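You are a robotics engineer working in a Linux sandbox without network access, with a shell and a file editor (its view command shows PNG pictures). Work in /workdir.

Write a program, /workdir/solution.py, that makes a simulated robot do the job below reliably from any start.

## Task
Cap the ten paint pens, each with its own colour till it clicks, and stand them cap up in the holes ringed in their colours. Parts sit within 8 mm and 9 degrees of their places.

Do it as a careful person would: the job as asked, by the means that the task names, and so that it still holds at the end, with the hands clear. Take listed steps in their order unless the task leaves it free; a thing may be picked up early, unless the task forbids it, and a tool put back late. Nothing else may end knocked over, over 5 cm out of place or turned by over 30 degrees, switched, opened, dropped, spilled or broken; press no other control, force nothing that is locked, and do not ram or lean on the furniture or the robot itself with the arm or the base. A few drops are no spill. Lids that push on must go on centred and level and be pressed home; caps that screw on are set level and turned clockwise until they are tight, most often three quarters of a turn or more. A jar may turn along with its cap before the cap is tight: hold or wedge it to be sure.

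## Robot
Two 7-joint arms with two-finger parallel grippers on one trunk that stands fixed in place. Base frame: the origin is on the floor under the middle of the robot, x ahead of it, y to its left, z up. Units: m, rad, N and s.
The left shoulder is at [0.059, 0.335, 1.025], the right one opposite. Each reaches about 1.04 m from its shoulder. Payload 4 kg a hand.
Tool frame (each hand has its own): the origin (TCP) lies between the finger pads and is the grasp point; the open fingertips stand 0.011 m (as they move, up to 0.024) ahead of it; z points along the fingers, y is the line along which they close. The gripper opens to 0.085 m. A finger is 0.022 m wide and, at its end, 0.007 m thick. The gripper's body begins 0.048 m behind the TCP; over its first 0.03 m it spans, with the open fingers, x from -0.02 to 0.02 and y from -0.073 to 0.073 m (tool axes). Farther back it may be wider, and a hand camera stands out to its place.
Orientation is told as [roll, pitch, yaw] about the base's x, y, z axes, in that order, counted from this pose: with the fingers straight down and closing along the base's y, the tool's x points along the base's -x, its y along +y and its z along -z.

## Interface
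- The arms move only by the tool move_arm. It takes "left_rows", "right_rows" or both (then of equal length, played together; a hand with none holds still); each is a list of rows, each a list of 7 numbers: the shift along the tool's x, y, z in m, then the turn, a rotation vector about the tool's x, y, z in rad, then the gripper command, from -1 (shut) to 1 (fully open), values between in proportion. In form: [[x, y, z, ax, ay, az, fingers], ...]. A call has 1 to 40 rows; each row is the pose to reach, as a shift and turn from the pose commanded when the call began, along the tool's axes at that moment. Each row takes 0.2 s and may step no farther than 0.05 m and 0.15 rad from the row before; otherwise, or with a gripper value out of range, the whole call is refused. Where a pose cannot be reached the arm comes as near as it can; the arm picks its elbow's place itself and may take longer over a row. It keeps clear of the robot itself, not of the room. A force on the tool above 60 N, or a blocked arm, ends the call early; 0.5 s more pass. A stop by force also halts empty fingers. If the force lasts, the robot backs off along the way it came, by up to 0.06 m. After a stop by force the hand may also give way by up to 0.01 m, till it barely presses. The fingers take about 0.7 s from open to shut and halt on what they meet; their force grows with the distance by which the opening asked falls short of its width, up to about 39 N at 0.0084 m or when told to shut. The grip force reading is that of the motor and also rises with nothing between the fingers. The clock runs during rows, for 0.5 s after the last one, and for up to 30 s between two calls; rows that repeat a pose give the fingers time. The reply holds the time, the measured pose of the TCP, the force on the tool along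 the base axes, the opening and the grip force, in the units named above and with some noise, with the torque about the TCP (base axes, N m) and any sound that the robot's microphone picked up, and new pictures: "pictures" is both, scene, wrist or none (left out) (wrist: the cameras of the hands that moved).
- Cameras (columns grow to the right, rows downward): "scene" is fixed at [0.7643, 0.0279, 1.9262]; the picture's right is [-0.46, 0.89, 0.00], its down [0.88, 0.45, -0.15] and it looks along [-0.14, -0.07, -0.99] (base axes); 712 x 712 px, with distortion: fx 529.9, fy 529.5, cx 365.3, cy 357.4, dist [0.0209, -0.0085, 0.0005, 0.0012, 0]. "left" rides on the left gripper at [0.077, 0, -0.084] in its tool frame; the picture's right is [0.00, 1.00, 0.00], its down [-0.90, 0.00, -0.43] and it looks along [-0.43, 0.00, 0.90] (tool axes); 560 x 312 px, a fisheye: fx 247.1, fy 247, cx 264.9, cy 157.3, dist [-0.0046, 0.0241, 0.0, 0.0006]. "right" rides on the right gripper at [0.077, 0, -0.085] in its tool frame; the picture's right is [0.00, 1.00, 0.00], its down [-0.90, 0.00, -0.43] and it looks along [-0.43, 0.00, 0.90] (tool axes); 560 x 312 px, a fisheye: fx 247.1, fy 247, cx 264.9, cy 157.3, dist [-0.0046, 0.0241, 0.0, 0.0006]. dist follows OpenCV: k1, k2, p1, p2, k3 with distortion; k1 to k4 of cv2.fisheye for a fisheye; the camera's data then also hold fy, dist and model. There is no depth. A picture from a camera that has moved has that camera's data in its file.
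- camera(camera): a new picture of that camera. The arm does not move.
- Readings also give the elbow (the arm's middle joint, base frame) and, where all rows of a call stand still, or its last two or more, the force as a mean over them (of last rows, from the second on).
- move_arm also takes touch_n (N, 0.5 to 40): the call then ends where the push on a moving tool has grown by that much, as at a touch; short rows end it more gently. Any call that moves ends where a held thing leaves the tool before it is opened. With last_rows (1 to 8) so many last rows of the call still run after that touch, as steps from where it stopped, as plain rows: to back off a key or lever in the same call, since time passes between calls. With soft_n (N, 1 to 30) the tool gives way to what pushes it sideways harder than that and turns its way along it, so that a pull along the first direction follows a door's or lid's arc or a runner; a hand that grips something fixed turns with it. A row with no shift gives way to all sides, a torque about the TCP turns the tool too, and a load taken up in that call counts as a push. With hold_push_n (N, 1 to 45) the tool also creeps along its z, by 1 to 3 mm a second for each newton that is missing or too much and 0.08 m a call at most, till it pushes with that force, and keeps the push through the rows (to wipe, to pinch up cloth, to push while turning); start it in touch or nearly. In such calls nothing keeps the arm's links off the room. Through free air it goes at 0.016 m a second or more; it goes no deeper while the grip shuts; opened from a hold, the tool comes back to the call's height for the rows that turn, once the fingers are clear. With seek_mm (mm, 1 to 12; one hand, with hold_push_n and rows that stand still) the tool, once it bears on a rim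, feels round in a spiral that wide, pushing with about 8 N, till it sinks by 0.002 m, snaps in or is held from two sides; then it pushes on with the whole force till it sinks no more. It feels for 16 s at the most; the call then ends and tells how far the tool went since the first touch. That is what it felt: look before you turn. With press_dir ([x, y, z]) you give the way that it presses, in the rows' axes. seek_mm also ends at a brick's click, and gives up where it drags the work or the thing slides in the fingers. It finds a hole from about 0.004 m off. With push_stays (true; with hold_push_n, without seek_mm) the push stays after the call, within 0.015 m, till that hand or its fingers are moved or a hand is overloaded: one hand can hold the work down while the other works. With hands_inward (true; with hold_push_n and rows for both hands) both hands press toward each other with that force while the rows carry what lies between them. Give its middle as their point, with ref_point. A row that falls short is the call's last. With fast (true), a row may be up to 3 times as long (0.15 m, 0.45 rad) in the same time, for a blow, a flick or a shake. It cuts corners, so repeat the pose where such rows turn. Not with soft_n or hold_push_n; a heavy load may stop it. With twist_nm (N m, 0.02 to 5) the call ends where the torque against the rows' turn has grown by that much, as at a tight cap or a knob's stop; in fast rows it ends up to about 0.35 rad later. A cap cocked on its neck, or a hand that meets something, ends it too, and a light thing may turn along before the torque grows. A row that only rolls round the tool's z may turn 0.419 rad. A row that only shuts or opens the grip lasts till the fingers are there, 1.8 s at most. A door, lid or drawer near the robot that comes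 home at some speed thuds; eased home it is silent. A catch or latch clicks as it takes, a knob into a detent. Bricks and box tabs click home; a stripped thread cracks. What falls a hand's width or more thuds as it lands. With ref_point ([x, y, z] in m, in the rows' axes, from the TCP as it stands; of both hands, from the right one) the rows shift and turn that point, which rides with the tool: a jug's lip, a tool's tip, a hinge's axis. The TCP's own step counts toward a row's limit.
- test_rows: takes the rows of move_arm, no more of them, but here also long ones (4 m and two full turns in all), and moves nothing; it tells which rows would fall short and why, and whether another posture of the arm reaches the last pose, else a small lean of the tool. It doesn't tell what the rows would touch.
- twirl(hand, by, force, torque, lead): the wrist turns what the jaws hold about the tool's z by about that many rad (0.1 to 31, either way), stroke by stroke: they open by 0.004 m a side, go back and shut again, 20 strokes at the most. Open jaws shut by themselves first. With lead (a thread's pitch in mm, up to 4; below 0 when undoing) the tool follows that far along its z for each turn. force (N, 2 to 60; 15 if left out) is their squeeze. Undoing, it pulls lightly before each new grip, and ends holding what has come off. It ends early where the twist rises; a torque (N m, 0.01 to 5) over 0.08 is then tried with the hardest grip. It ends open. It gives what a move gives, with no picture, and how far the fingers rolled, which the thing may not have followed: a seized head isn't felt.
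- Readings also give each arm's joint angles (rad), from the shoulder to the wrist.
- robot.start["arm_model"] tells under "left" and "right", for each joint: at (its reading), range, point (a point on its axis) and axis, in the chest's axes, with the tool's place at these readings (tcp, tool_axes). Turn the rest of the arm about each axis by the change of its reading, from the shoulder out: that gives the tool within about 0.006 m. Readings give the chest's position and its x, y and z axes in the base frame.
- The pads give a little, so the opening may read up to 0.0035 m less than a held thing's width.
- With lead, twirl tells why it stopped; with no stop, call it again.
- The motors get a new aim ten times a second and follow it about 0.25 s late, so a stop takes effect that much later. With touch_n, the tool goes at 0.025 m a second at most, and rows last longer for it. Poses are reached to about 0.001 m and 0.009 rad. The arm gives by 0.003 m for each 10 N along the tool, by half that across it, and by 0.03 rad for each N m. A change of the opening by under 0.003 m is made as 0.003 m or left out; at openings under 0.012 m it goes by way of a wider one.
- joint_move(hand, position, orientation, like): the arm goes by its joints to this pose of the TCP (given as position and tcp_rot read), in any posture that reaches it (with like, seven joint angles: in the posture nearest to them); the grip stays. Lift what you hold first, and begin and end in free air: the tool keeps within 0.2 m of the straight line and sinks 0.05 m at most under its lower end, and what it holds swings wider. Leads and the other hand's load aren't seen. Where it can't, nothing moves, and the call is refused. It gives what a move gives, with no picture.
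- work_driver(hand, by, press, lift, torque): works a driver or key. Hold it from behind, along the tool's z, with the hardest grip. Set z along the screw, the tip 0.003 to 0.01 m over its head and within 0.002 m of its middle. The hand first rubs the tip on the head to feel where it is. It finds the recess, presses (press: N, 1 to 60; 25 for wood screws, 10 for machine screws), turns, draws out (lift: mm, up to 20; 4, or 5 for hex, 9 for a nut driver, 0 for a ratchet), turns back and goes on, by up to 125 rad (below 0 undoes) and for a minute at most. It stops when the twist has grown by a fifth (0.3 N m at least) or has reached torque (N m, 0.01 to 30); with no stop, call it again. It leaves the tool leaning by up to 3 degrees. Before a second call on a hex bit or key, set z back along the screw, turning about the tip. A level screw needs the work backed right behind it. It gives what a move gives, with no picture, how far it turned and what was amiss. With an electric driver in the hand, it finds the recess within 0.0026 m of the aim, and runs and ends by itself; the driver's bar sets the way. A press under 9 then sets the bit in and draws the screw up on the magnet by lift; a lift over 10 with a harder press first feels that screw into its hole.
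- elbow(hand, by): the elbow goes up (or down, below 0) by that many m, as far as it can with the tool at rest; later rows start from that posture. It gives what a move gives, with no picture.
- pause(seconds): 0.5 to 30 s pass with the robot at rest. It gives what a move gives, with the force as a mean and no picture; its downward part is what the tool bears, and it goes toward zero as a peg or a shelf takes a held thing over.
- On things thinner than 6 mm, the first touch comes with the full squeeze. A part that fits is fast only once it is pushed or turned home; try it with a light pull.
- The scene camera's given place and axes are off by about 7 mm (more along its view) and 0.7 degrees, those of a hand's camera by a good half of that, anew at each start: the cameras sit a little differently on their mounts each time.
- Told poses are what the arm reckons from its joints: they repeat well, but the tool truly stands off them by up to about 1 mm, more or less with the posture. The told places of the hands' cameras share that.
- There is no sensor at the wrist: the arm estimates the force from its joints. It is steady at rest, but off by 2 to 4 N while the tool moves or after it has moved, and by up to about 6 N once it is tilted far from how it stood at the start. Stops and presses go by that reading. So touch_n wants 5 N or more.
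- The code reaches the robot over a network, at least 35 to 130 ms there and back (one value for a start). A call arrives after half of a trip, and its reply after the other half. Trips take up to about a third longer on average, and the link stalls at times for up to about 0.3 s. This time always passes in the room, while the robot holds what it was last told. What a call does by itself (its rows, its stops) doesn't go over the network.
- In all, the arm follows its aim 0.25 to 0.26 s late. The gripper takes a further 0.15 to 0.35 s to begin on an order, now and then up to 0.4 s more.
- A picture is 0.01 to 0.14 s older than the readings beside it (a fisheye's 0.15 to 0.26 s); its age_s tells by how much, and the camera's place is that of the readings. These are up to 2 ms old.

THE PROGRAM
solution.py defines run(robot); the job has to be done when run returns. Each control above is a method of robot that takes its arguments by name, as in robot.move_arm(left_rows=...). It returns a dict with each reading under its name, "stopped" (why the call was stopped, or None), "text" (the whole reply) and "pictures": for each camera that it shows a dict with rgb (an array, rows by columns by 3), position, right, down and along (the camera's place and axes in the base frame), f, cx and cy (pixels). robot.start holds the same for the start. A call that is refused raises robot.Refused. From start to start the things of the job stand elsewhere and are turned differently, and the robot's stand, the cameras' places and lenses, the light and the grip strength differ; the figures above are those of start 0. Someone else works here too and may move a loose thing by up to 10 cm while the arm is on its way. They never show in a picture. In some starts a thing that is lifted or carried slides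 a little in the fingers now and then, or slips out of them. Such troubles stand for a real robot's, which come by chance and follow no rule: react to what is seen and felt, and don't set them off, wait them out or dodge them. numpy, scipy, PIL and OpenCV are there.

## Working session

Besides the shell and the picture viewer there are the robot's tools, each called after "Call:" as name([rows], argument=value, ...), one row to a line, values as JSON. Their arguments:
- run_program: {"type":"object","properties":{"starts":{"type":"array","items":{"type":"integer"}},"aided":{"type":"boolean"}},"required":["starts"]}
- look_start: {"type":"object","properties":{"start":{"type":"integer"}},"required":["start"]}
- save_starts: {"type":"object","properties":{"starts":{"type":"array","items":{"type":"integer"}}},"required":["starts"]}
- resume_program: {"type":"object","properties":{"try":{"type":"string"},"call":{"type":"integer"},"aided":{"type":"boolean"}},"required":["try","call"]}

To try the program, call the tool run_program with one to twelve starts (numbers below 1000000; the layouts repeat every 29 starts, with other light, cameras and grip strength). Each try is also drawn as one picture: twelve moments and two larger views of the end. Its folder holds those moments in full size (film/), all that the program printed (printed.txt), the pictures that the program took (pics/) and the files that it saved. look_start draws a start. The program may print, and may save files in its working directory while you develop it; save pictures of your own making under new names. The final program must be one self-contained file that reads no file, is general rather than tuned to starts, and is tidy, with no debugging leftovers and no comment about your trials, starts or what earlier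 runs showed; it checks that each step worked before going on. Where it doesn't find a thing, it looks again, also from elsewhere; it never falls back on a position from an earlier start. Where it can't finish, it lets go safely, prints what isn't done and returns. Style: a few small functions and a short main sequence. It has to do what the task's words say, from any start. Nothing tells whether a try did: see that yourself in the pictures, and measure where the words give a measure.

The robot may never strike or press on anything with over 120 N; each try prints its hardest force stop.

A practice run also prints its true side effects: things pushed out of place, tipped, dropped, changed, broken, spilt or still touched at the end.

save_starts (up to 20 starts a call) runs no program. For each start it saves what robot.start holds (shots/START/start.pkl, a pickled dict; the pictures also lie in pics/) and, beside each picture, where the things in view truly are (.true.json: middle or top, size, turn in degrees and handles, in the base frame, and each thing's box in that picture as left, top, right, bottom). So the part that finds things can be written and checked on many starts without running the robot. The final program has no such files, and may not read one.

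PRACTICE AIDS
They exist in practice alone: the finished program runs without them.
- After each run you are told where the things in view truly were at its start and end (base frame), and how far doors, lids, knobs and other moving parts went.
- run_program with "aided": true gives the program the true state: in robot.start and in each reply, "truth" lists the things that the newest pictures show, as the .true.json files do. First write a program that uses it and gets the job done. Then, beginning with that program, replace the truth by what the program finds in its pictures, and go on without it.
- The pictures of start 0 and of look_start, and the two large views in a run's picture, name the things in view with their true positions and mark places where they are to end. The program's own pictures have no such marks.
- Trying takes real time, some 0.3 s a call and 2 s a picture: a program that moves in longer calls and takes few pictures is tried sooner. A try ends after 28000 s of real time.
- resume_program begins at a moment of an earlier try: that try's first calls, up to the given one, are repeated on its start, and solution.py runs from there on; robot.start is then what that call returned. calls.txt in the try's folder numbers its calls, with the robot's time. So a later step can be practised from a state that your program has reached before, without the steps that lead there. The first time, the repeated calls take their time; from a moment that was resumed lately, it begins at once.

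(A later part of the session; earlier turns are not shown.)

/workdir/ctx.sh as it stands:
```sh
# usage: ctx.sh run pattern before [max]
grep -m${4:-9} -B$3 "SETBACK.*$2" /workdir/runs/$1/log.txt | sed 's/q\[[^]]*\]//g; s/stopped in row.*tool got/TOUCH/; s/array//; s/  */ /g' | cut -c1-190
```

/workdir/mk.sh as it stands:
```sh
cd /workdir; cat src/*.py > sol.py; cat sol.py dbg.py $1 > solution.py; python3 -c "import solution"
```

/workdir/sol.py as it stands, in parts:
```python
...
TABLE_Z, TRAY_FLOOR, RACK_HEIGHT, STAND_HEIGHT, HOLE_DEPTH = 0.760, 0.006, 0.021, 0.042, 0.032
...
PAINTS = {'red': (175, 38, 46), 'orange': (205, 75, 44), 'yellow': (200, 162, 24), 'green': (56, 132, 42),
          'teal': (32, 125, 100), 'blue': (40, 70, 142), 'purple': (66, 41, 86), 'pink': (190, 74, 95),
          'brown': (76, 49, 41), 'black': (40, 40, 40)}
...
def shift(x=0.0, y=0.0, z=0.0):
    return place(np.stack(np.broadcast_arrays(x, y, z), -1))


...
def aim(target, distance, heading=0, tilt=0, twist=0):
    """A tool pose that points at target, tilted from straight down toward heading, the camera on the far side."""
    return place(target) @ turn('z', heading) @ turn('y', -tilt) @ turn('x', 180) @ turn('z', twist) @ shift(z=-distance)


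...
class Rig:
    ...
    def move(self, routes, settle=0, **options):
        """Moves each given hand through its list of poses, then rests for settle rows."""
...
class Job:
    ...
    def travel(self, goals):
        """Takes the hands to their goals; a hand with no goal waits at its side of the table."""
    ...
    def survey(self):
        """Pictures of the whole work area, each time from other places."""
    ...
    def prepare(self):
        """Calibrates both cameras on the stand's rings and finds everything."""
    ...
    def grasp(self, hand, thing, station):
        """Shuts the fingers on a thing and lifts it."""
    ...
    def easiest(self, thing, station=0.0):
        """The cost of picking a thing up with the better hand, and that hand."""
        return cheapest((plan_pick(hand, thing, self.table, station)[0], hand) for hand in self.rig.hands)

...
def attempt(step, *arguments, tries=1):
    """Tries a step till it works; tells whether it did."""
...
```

```bash
cd /workdir && cat > slides.py <<'E'
import re,sys,glob
import numpy as np
np.set_printoptions(suppress=True,precision=1,linewidth=200)
for run in sys.argv[1:]:
  for f in sorted(glob.glob(f'runs/{run}*/log.txt')):
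    out={}
    tag=''
    for l in open(f):
        m=re.search(r' p\d+ (PRESS_CAP|HAND_OVER|STAND_PEN)',l)
        if m: tag=m[1][:5]
        m=re.search(r' p(\d+) +hold (\w+) (cap|pen|capped pen) \[(.*?)\] -> \[(.*?)\] match (\S+) true (?:\(array\(\[(.*?)\]\))?',l)
        if m:
            b,a=(np.array(m[k].split(),float) for k in(4,5)); t=np.array(m[7].split(','),float) if m[7] else a
            out.setdefault((m[3],tag),[]).append(np.round(t[1]-b[1],1))
    print(f)
    for k,v in out.items(): print('   ',k,*v)
E
python3 slides.py 014; grep -A400 -m1 "green cap slipped" runs/014_start12/log.txt | grep -m3 "green cap" | cut -c1-150; grep "find pink" runs/014_start12/log.txt | head; cat runs/014_start12/calls.txt | sed -n 36,44p | cut -c1-200
```

```text
runs/014_start12/log.txt
    ('pen', 'PRESS') 0.6 0.2 0.0 -0.3 0.5 -0.1 -0.5 0.0 0.9
    ('cap', 'PRESS') 0.5 0.0 -1.1 -0.1 1.2 -0.1 0.0 0.2 0.9
    ('capped pen', 'HAND_') -1.2 1.2 -0.3 -0.7 -0.5 0.1 -0.6 -0.2 0.0
    ('capped pen', 'STAND') -0.4 -1.6 -1.7 0.3 -1.4 -0.1 -0.8 0.3 -3.2
    ('pen', 'HAND_') 0.3
runs/014_start14/log.txt
    ('cap', 'PRESS') 1.6 -0.7 0.1 1.0 0.5 0.8 -0.6 1.9 1.6 1.1
    ('pen', 'PRESS') 0.5 1.9 1.0 -0.8 0.9 0.2 0.3 -0.1 1.4 0.6
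    ('capped pen', 'HAND_') -2.1 -2.3 -0.9 -0.8 -1.9 -1.8 -1.5 -1.5 -0.8 0.3
    ('capped pen', 'STAND') -1.6 -0.6 -1.3 -1.7 -1.5 0.1 -1.4 -1.9 -1.5 0.5
    ('pen', 'HAND_') 1.1
runs/014_start16/log.txt
    ('cap', 'PRESS') 0.5 0.8 0.0 1.3 0.5 0.1 1.5 -0.3 1.0 0.5
    ('pen', 'PRESS') 0.5 0.4 0.5 0.7 0.2 0.2 -0.6 0.1 0.1 0.4
    ('capped pen', 'HAND_') 0.0 -1.6 -0.1 -1.2 -1.0 -1.1 -0.7 -0.7 -1.3 0.6
    ('capped pen', 'STAND') -1.3 1.2 -0.5 -1.7 -0.6 -1.4 -0.4 -2.3 -0.4 -1.4
runs/014_start17/log.txt
    ('cap', 'PRESS') 1.2 0.8 0.7 1.6 0.5 0.2 0.5 -0.1 0.9 0.4
    ('pen', 'PRESS') 0.2 0.0 -0.5 0.1 0.4 0.0 0.3 0.7 0.5 -0.6
    ('capped pen', 'HAND_') -0.2 -0.4 -0.2 0.6 -0.7 -0.4 -0.6 0.4 -0.5 0.2
    ('capped pen', 'STAND') -1.8 -1.2 -0.6 -2.9 -0.7 0.3 -0.1 -1.0 -1.5 4.5
    ('pen', 'HAND_') 0.1 0.8 0.1
runs/014_start2/log.txt
    ('pen', 'PRESS') 0.1 1.0 0.9 -1.7 1.0 -0.3 1.9 0.1 0.5 -1.5 0.0 0.8
    ('cap', 'PRESS') -0.3 0.2 0.2 -4.3 0.5 1.4 -0.1 0.7 -1.1 0.7 1.2 2.2
    ('capped pen', 'HAND_') -1.2 1.0 1.5 -1.9 0.3 0.0 0.9 -0.5 -0.9 0.1
    ('capped pen', 'STAND') -0.6 0.0 -1.9 -1.1 -0.1 -2.1 -2.6 -0.5 0.2 -0.9
    ('pen', 'HAND_') 0.7
runs/014_start21/log.txt
    ('pen', 'PRESS') -0.1 0.4 -0.1 0.8 0.1 0.5 0.7 0.7 -0.2 0.5
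    ('cap', 'PRESS') 0.2 0.5 -1.6 -1.1 0.7 -0.1 -1.2 1.7 0.3 0.9
    ('capped pen', 'HAND_') -1.5 -0.6 1.4 0.0 -0.7 -1.6 1.0 0.6 -1.6 -1.4
    ('capped pen', 'STAND') 0.1 -0.4 -0.9 -1.1 -0.1 0.3 0.0 -0.5 1.7 -0.3
    ('pen', 'HAND_') 0.3
runs/014_start3/log.txt
    ('pen', 'PRESS') -0.4 0.0 0.4 0.5 0.3 -0.3 -0.2 0.0 0.8 1.4
    ('cap', 'PRESS') -0.1 0.8 1.7 0.4 0.6 -0.8 0.3 0.8 0.9 1.7
    ('capped pen', 'HAND_') -1.6 -1.4 1.5 1.5 -0.2 -1.4 -1.5 1.0 0.1 0.4
    ('capped pen', 'STAND') 1.6 0.8 -1.1 -2.2 -3.3 -3.4 0.9 0.4 1.1 -0.5 -1.6 -1.0
runs/014_start8/log.txt
    ('cap', 'PRESS') 0.5 0.8 0.3 -0.2 -0.7 1.2 0.0 0.7 0.8 0.2
    ('pen', 'PRESS') 0.3 0.3 0.5 0.5 -0.3 0.5 -0.2 -0.1 0.4 -0.1
    ('capped pen', 'HAND_') -1.0 -0.4 0.5 0.1 0.3 0.8 -0.7 -0.4 -1.1 -0.3
    ('capped pen', 'STAND') -0.6 -0.8 -0.6 -0.7 1.3 -1.5 -2.0 -1.6 -0.7 -0.5
    ('pen', 'HAND_') 0.5
  289   91.4 c41 p14 SETBACK the green cap slipped from the right hand
  359  101.2 c54 p20   find green cap [ 623.5 -311.5  786.    42.6   90. ] match 0.83 err [-0.5  0.5  0. ]
  440  134.5 c57 p21   recheck green cap [ 623.5 -312.1  786.    20.8   90. ] match 0.93 err [-0.5 -0.1  0. ] moved 0.6
  162   37.8 c26 p12   find pink pen [ 622.6 -137.3  781.     0.5    0. ] match 0.71 err [-0.4 -0.3 -0. ]
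  205   37.8 c26 p12   find pink cap [523.5 291.1 768.5  90.2   0. ] match 0.99 err None
  351  101.2 c54 p20   find pink pen [ 622.8 -137.2  781.     0.1    0. ] match 0.73 err [-0.2 -0.2 -0. ]
  363  101.2 c54 p20   find pink cap [523.4 291.7 768.5  90.5   0. ] match 0.99 err None
 1514  487.1 c315 p86   find pink cap None match 0.04 err None
 1618  513.5 c327 p92   find pink cap None match 0.02 err None
 1714  540.5 c339 p98   find pink cap None match 0.04 err None
 1807  566.2 c351 p104   find pink cap None match 0.03 err None
 1907  594.0 c363 p110   find pink cap None match 0.04 err None
 2005  621.5 c375 p116   find pink cap None match 0.02 err None
36 85.8 s move_arm
37 85.9 s camera
38 87.6 s move_arm
39 89.0 s move_arm
40 90.2 s move_arm
41 91.4 s move_arm
42 92.8 s elbow
43 92.9 s test_rows
44 95.5 s move_arm
```

```bash
cd /workdir && grep -m1 -B22 -A26 "missed its hole" runs/014_start3/log.txt | sed 's/q\[[^]]*\]//g; s/stopped in row.*tool got/TOUCH/; s/array//; s/  */ /g' | cut -c1-200
```

```text
 764 242.9 c142 p40 mv 6 l* p[ 569.6 -16.7 1001. ] w16.8 F[ 2. 1.4 -2.6] 
 774 246.0 c143 p40 mv 2 {'touch_n': 9} TOUCH l* p[ 608.6 -3.4 1024.1] w16.8 F[-0.1 0.6 -1.7] r p[ 670.3 -5.8 1047.3] w15.2 F[ 0.4 -3.5 1.5] 
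 780 248.2 c144 p40 mv 8 snap l* p[ 610.1 -2.2 1025.1] w16.8 F[ 0.7 -1.5 -3.5] 
 780 248.2 c144 p40 pushed None end -3.9
 786 249.4 c145 p40 mv 1 l* p[ 610.2 -1.8 1025.4] w31.6 F[ 0.8 -0.4 -1.1] 
 788 250.6 c146 p40 mv 3 l* p[ 574.5 22.4 1081.2] w31.6 F[ 1.4 0.9 -2. ] 
 789 250.6 c146 p40 HAND_OVER right 
 811 259.1 c148 p40 mv 34 l* p[ 639.8 147.9 1022.5] w44.8 F[-0.7 1.7 -2.7] r* p[ 641.2 -34.3 1016.9] w14.8 F[ 0.2 -2.2 1. ] 
 817 259.1 c150 p42 hold right capped pen [10.9 15. -0.1] -> [10.8 14.2 0.3] match 0.77 true (([12.5, 16.5, 0.5]), 60, 59)
 817 259.1 c150 p42 meet cost 0.5 roll 270 [-0. 72. 90.] pen [ 643.2 -17.7 1010.8 100. 30.6]
 821 262.0 c151 p42 mv 6 l* p[ 625.4 77.5 1067.6] w44.8 F[-1.4 -0.7 -1.6] 
 824 263.0 c152 p42 mv 2 l* p[ 633.5 43.2 1047.1] w44.4 F[-1.3 1.4 -1.6] 
 827 264.9 c153 p42 mv 1 l* p[ 633.6 43.7 1047.1] w16.8 F[-0.8 1.9 -1.6] 
 830 266.3 c154 p42 mv 1 r* p[ 641.1 -34.6 1017.2] w31.6 F[-0.5 -1.7 1.7] 
 832 267.5 c155 p42 mv 3 r* p[ 622.6 -71.1 1073.5] w31.6 F[ 0.4 -2.2 1.2] 
 832 267.5 c155 p42 STAND_PEN left
 844 271.8 c157 p42 mv 18 l* p[ 511.1 9.8 1051.9] w16.8 F[-0.1 -1. -1.4] r* p[ 571.1 -152.8 963.9] w31.6 F[-0.4 -4.3 1. ] 
 850 271.8 c159 p44 hold left capped pen [-0.9 72. 90. ] -> [-1.5 72.7 89. ] match 0.78 true (([-1.7, 70.9, -0.8]), 1, 1)
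 851 271.8 c159 p44 recheck stand [617.9 -6.6 803.8 -20.9 0.7] match 0.90 err [-0.1 -1.6 -0.2] moved 1.0
 862 276.8 c160 p44 mv 14 l* p[512.2 9.2 951.2] w16.8 F[-0.3 -1.7 -0.2] 
 867 278.5 c161 p44 mv 2 {'touch_n': 7} TOUCH l* p[512.7 9.1 936.2] w16.8 F[ 0.2 -0.3 -0.8] r p[ 571. -152.9 963.9] w31.6 F[-0.4 -4.5 1.1] 
 870 279.8 c162 p44 mv 3 l* p[ 512. 9.5 1066.8] w16.8 F[ 0.5 -1.5 -2.3] 
 870 279.8 c162 p44 SETBACK the blue capped pen missed its hole
 870 279.8 c162 p44 FINISH_PEN blue
 870 279.8 c162 p44 STAND_PEN left
 875 281.6 c163 p44 mv ELBOW right [-0.2 0.9 -0.3 1.2 -0.7 1.5 2.1]
 883 284.9 c165 p44 mv 13 l* p[ 512.1 8.9 1052.5] w16.8 F[-0.2 -1.8 -1.1] r* p[ 571.2 -152.7 962.6] w31.6 F[-0.3 -4. 0.8] 
 889 284.9 c167 p46 hold left capped pen [-1.5 72.7 89. ] -> [-3.6 73.4 87.2] match 0.77 true (([-2. , 70.5, -0.2]), 1, 2)
 890 284.9 c167 p46 recheck stand [617.9 -6.6 803.8 -20.9 0.7] match 0.91 err [-0.1 -1.6 -0.2] moved 0.0
 899 288.6 c168 p46 mv 6 l* p[511.9 10.5 952.7] w16.8 F[ 0.1 -0.5 -2.2] 
 905 290.3 c169 p46 mv 2 {'touch_n': 7} TOUCH l* p[512.2 9.8 936.6] w16.8 F[ 0.7 -0.5 -0.3] r p[ 571.2 -152.6 962.6] w31.6 F[-0.2 -4.1 1. ] 
 908 291.5 c170 p46 mv 3 l* p[ 511.3 9.6 1066.8] w16.8 F[ 0. -0.9 -2. ] 
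 908 291.5 c170 p46 SETBACK the blue capped pen missed its hole
 908 291.5 c170 p46 FINISH_PEN blue
 908 291.5 c170 p46 STAND_PEN left
 925 296.2 c172 p46 mv 20 l* p[ 512.3 9.1 1053. ] w16.8 F[-0.2 -1.1 0.6] r* p[ 482.8 -160.7 963.4] w31.6 F[-0.2 -3.2 2. ] 
 931 296.2 c174 p48 hold left capped pen [-3.6 73.4 87.2] -> [ 0. 70.3 87.6] match 0.66 true (([-0.7, 70.1, -0.7]), 2, 1)
 932 296.2 c174 p48 recheck stand [617.4 -6.1 803.8 -21. 0.7] match 0.82 err [-0.6 -1.1 -0.2] moved 0.7
 940 300.1 c175 p48 mv 6 l* p[509. 8.9 949.4] w16.8 F[-1. -0.5 -1.4] 
 948 302.8 c176 p48 mv 2 {'touch_n': 7} TOUCH l* p[509.5 9.1 904.9] w16.8 F[-0.9 -0.8 1.6] r p[ 482.8 -160.7 963.4] w31.6 F[-0.2 -3.3 2.1] 
 951 304.0 c177 p48 mv 1 l* p[509.2 9. 905. ] w26.0 F[-1.2 -1.2 0.7] 
 952 305.2 c178 p48 mv 3 l* p[505.9 7.5 965.3] w26.0 F[ 1.1 -1.4 -0.8] 
 956 305.2 c180 p50 stood match 0.87 [-0.8 -0.2 0.7]
 957 305.2 c180 p50 FINISH_PEN yellow
 958 305.2 c180 p50 GRASP right pen 
 972 312.3 c182 p50 mv 17 l* p[ 592.7 419.9 1001.5] w26.0 F[ 1.3 -0.4 -0.4] r* p[500.4 299.8 856.9] w36.8 F[-0.3 -1.9 2.6] 
 975 312.3 c183 p51 recheck yellow pen [549.9 310. 781. -0. -0. ] match 0.89 err [-1.1 -1. -0. ] moved 0.8
 975 312.3 c183 p51 grip right yellow pen cost 1.1 [ 11.3 21.7 -25.4] tilt 26 open 20.5
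 978 314.3 c184 p51 mv 4 r* p[520.7 305.6 815.2] w20.8 F[-0.9 -2.8 1.4] 
```

```bash
cd /workdir && grep -m1 -B24 -A32 "did not click" runs/014_start2/log.txt | sed 's/q\[[^]]*\]//g; s/stopped in row.*tool got/TOUCH/; s/array//; s/  */ /g' | cut -c1-200
```

```text
 2407 781.9 c514 p124 mv ELBOW left [-0.1 0.6 0.2 1.2 -0.2 1.1 0.3]
 2415 785.6 c516 p124 mv 15 l* p[682.4 420.3 999.2] w15.2 F[-0.4 0.9 0.7] r* p[ 565.3 -494.3 857.2] w35.7 F[-0.7 -0.2 0.4] 
 2417 785.6 c517 p125 recheck orange cap [ 567.7 -476.4 768.5 75.6 0. ] match 0.74 err [-0.3 -1.4 0.5] moved 1.1
 2417 785.6 c517 p125 grip right orange cap cost 0.5 [ -9.1 19.3 -175.2] tilt 5 open 21.2
 2420 787.4 c518 p125 mv 4 r* p[ 564.6 -488.5 809.1] w21.7 F[-0.3 -0.8 -0.4] 
 2422 788.9 c519 p125 mv 1 {'touch_n': 8} l p[682.5 420.3 999.3] w15.2 F[0.7 0.2 0.4] r* p[ 565.3 -487.5 787.1] w21.7 F[-1.3 -0.6 0.2] 
 2424 790.1 c520 p125 mv 1 r* p[ 565.3 -487.3 786.8] w16.7 F[-1. -0.7 0.4] 
 2427 791.5 c521 p125 mv 4 r* p[ 565.2 -492.5 867.5] w16.7 F[-0.4 -0.1 -2.1] 
 2428 791.5 c522 p126 mouth dark 0.69 0.00 [ -9.6 19.2 -175.3]
 2428 791.5 c522 p126 PRESS_CAP left right
 2433 793.7 c523 p126 mv ELBOW right [-0.2 0.7 0.3 1.4 -0.3 1.1 -1.2]
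 2449 799.8 c525 p126 mv 27 l* p[ 714.7 23.2 1046.8] w15.2 F[ 2.6 -1. -1. ] r* p[ 687.2 -112.5 1047.4] w16.0 F[-1.5 -1.2 -1.5] 
 2454 799.8 c527 p128 hold left pen [ 12.5 23. -22.9] -> [ 12.8 24.8 -22.9] match 0.70 true (([12.4, 23.5, 0.2]), 120, 120)
 2454 799.8 c527 p128 hold right cap [ -9.6 19.2 -175.3] -> [ -11.7 17.8 -173.1] match 0.94 true (([-11.3, 18.1, 0.3]), 121, 122)
 2454 799.8 c527 p128 meet cost 1.3 roll 90 [ 40.9 15. -175.3] pen [ 706.7 3.9 1028.3 -160.1 -30.1]
 2463 803.0 c528 p128 mv 7 r* p[636.4 -30.2 999.4] w16.0 F[-0.6 -0.8 -1.7] 
 2471 806.1 c529 p128 mv 2 {'touch_n': 9} TOUCH l p[ 718.6 26.2 1049. ] w15.2 F[ 3. -0.6 -0.9] r* p[ 676.6 -15.4 1024.5] w16.0 F[-1.4 0.3 -2.5] 
 2479 808.3 c530 p128 mv 8 r* p[ 677.3 -15.5 1024. ] w16.0 F[-1.3 0.3 -2.6] 
 2482 809.6 c531 p128 mv 1 {'touch_n': 9} TOUCH l p[ 721.8 28.8 1051.9] w15.2 F[ 3.9 -0.3 -0.2] r* p[ 680.7 -13.4 1026.7] w16.0 F[-2.3 1.2 -3.2] 
 2493 812.2 c532 p128 mv 10 r* p[ 681.6 -13.4 1027.2] w16.0 F[-1.9 1.2 -3.4] 
 2498 813.6 c533 p128 mv 1 {'touch_n': 9} TOUCH l p[ 725.4 31.5 1055.5] w15.2 F[ 3.3 -2. 0.8] r* p[ 685.3 -11.3 1030.3] w16.0 F[-1.2 0.1 -3.5] 
 2506 816.6 c534 p128 mv 12 r* p[ 686.5 -11.2 1030. ] w16.0 F[-1.1 1.9 -3.7] 
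 2506 816.6 c534 p128 pushed -0.016058007320392132 end -16.9
 2509 817.8 c535 p128 mv 2 r* p[624.9 -35.9 993.5] w16.0 F[0.9 0.2 0.1] 
 2509 817.8 c535 p128 SETBACK the orange cap did not click; it stopped -16 mm short
 2509 817.8 c535 p128 FINISH_PEN orange
 2509 817.8 c535 p128 PRESS_CAP left right
 2528 824.0 c537 p128 mv 27 l* p[ 670.4 37.9 1028.5] w15.2 F[1.7 0.7 1. ] r* p[ 638.8 -90.5 1061.8] w16.0 F[-1.1 -0.6 -0.4] 
 2533 824.0 c539 p130 hold left pen [ 12.8 24.8 -22.9] -> [ 11.7 24.5 -23.6] match 0.67 true (([11.5, 23.3, 0. ]), 90, 91)
 2533 824.0 c539 p130 hold right cap [ -11.7 17.8 -173.1] -> [ -10.4 18. -167.1] match 0.89 true (([-12. , 18.5, -0. ]), 90, 95)
 2533 824.0 c539 p130 meet cost 2.4 roll 270 [ 38.7 11.8 -173.1] pen [ 676. 12.9 1019.5 -40.5 -0.6]
 2541 827.2 c540 p130 mv 7 r* p[ 733.2 -45.8 1032. ] w16.0 F[-2.4 -1.3 1. ] 
 2549 830.2 c541 p130 mv 2 {'touch_n': 9} TOUCH l p[ 668.2 39.6 1027.2] w15.2 F[ 1. 0.9 -1.1] r* p[ 696.2 -15.4 1033.2] w16.0 F[ 0.6 -0.8 2.3] 
 2556 832.5 c542 p130 mv 8 r* p[ 696.2 -15.1 1033.1] w16.0 F[-0.2 -1.6 2.1] 
 2560 833.8 c543 p130 mv 1 {'touch_n': 9} TOUCH l p[ 666.8 41.2 1027.6] w15.2 F[ 1.3 3.6 -2.4] r* p[ 694.5 -13.8 1033.4] w16.0 F[-0.5 -1.6 2. ] 
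 2566 836.5 c544 p130 mv 10 r* p[ 693.6 -12.7 1032.8] w16.0 F[-2.1 -3.7 2.2] 
 2571 837.8 c545 p130 mv 1 {'touch_n': 9} TOUCH l p[ 664.3 43.3 1027.5] w15.2 F[ 1.6 2.9 -1.2] r* p[ 691.1 -11.9 1033.1] w16.0 F[-0.8 -2.8 1.9] 
 2580 840.8 c546 p130 mv 12 r* p[ 690.6 -10.9 1032.7] w16.0 F[-1. -3.6 1. ] 
 2580 840.8 c546 p130 pushed -0.008997358020981366 end -10.0
 2583 842.0 c547 p130 mv 2 r* p[ 744.1 -54.4 1031.3] w16.0 F[-1.7 -0.3 0.7] 
 2583 842.0 c547 p130 SETBACK the orange cap did not click; it stopped -9 mm short
 2583 842.0 c547 p130 FINISH_PEN orange
 2583 842.0 c547 p130 PRESS_CAP left right
 2600 847.6 c549 p130 mv 24 l* p[ 714. 16.3 1055. ] w14.8 F[ 1.1 0.5 -0.9] r* p[ 658.3 -101.2 1039.9] w16.0 F[0.9 0.1 0. ] 
 2606 847.6 c551 p132 hold left pen [ 11.7 24.5 -23.6] -> [ 13. 25. -23.3] match 0.69 true (([12.5, 24.5, -0.4]), 135, 135)
 2606 847.6 c551 p132 hold right cap [ -10.4 18. -167.1] -> [ -12.1 18.2 -168.5] match 0.93 true (([-11.7, 19.2, -0.3]), 131, 134)
 2606 847.6 c551 p132 meet cost 4.0 roll 90 [ 39. 6.7 -167.1] pen [ 704.9 1. 1033.2 179.6 -45.1]
 2612 850.7 c552 p132 mv 7 r* p[638.3 -5.6 986.6] w16.0 F[-2.9 -1.3 0.3] 
 2619 853.9 c553 p132 mv 2 {'touch_n': 9} TOUCH l p[ 717.9 17.6 1057.6] w14.8 F[ 2.6 0.3 -0.4] r* p[ 673.3 -6.4 1020.4] w16.0 F[-1.9 -0.3 0.2] 
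 2623 856.1 c554 p132 mv 8 r* p[ 673.9 -6.4 1021. ] w16.0 F[-2.4 1. -0.1] 
 2627 857.5 c555 p132 mv 1 {'touch_n': 9} TOUCH l p[ 721.2 18.9 1061.2] w14.8 F[ 3.1 -1.3 -1. ] r* p[ 677.3 -5.5 1023.5] w16.0 F[-2. 0.7 0.4] 
 2636 860.1 c556 p132 mv 10 snap r* p[ 678. -6.3 1025.4] w16.0 F[-1.5 1.9 -0.9] 
 2636 860.1 c556 p132 pushed None end -10.8
 2639 861.5 c557 p132 mv 1 r* p[ 678.9 -7.7 1025.5] w31.9 F[-0.7 -0.2 -0.5] 
 2641 862.7 c558 p132 mv 3 r* p[ 646. -40.6 1077.7] w31.9 F[-0.9 -0.1 0. ] 
 2641 862.7 c558 p132 HAND_OVER left 
 2656 870.4 c560 p132 mv 32 l* p[ 684.5 44.7 1014. ] w14.8 F[1.9 0.6 0.1] r* p[ 686.4 -157.3 1050.5] w44.1 F[ 0. 0.8 -1.2] 
```

```bash
cd /workdir && cat > probe3.py <<'E'

def probe(robot):
    job = Job(robot); job.prepare(); t = job.table; r = np.random.default_rng(int(t.edge * 1e4) + int(abs(t.stand.pose[1, 3]) * 1e5))
    things = [t.caps[c] for c in list(PAINTS)[:5]] + [t.pens[c] for c in list(PAINTS)[3:]]
    out = open('drops.txt', 'w')
    def drop(thing, k):
        hand = job.easiest(thing, -0.012 * (thing.kind == 'pen'))[1]
        job.grasp(hand, thing, -0.012 * (thing.kind == 'pen'))
        h = (0.065, 0.13, 0.25)[k % 3]
        x, y = t.edge + r.uniform(0.1, 0.18), hand.side * r.uniform(0.0, 0.3)
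        tilt = r.uniform(0, 40) * min(h / 0.2, 1)
        pose = aim((x, y, TABLE_Z + h), 0.018, -70 * hand.side, tilt, r.uniform(-60, 60))
        job.travel({hand: shift(y=0.17 * hand.side) @ pose})
        hand.load = None; hand.opening = 0.03
        rep = job.rig.move({hand: [shift(y=-0.07 * hand.side) @ pose]}, settle=4)
        print(thing.colour, thing.kind, h, x, y, hand.side, t.edge, str(rep.get('heard')).replace(' ', ''), file=out, flush=True)
        thing.pose = None
    for k, thing in enumerate(things):
        if thing.pose is not None:
            if not attempt(drop, thing, k + int(t.edge * 1e4)):
                for h in job.rig.hands: h.load = None
    for _ in range(3): job.survey()
    job.travel({})
E
bash mk.sh probe3.py
```

```text
(no output)
```

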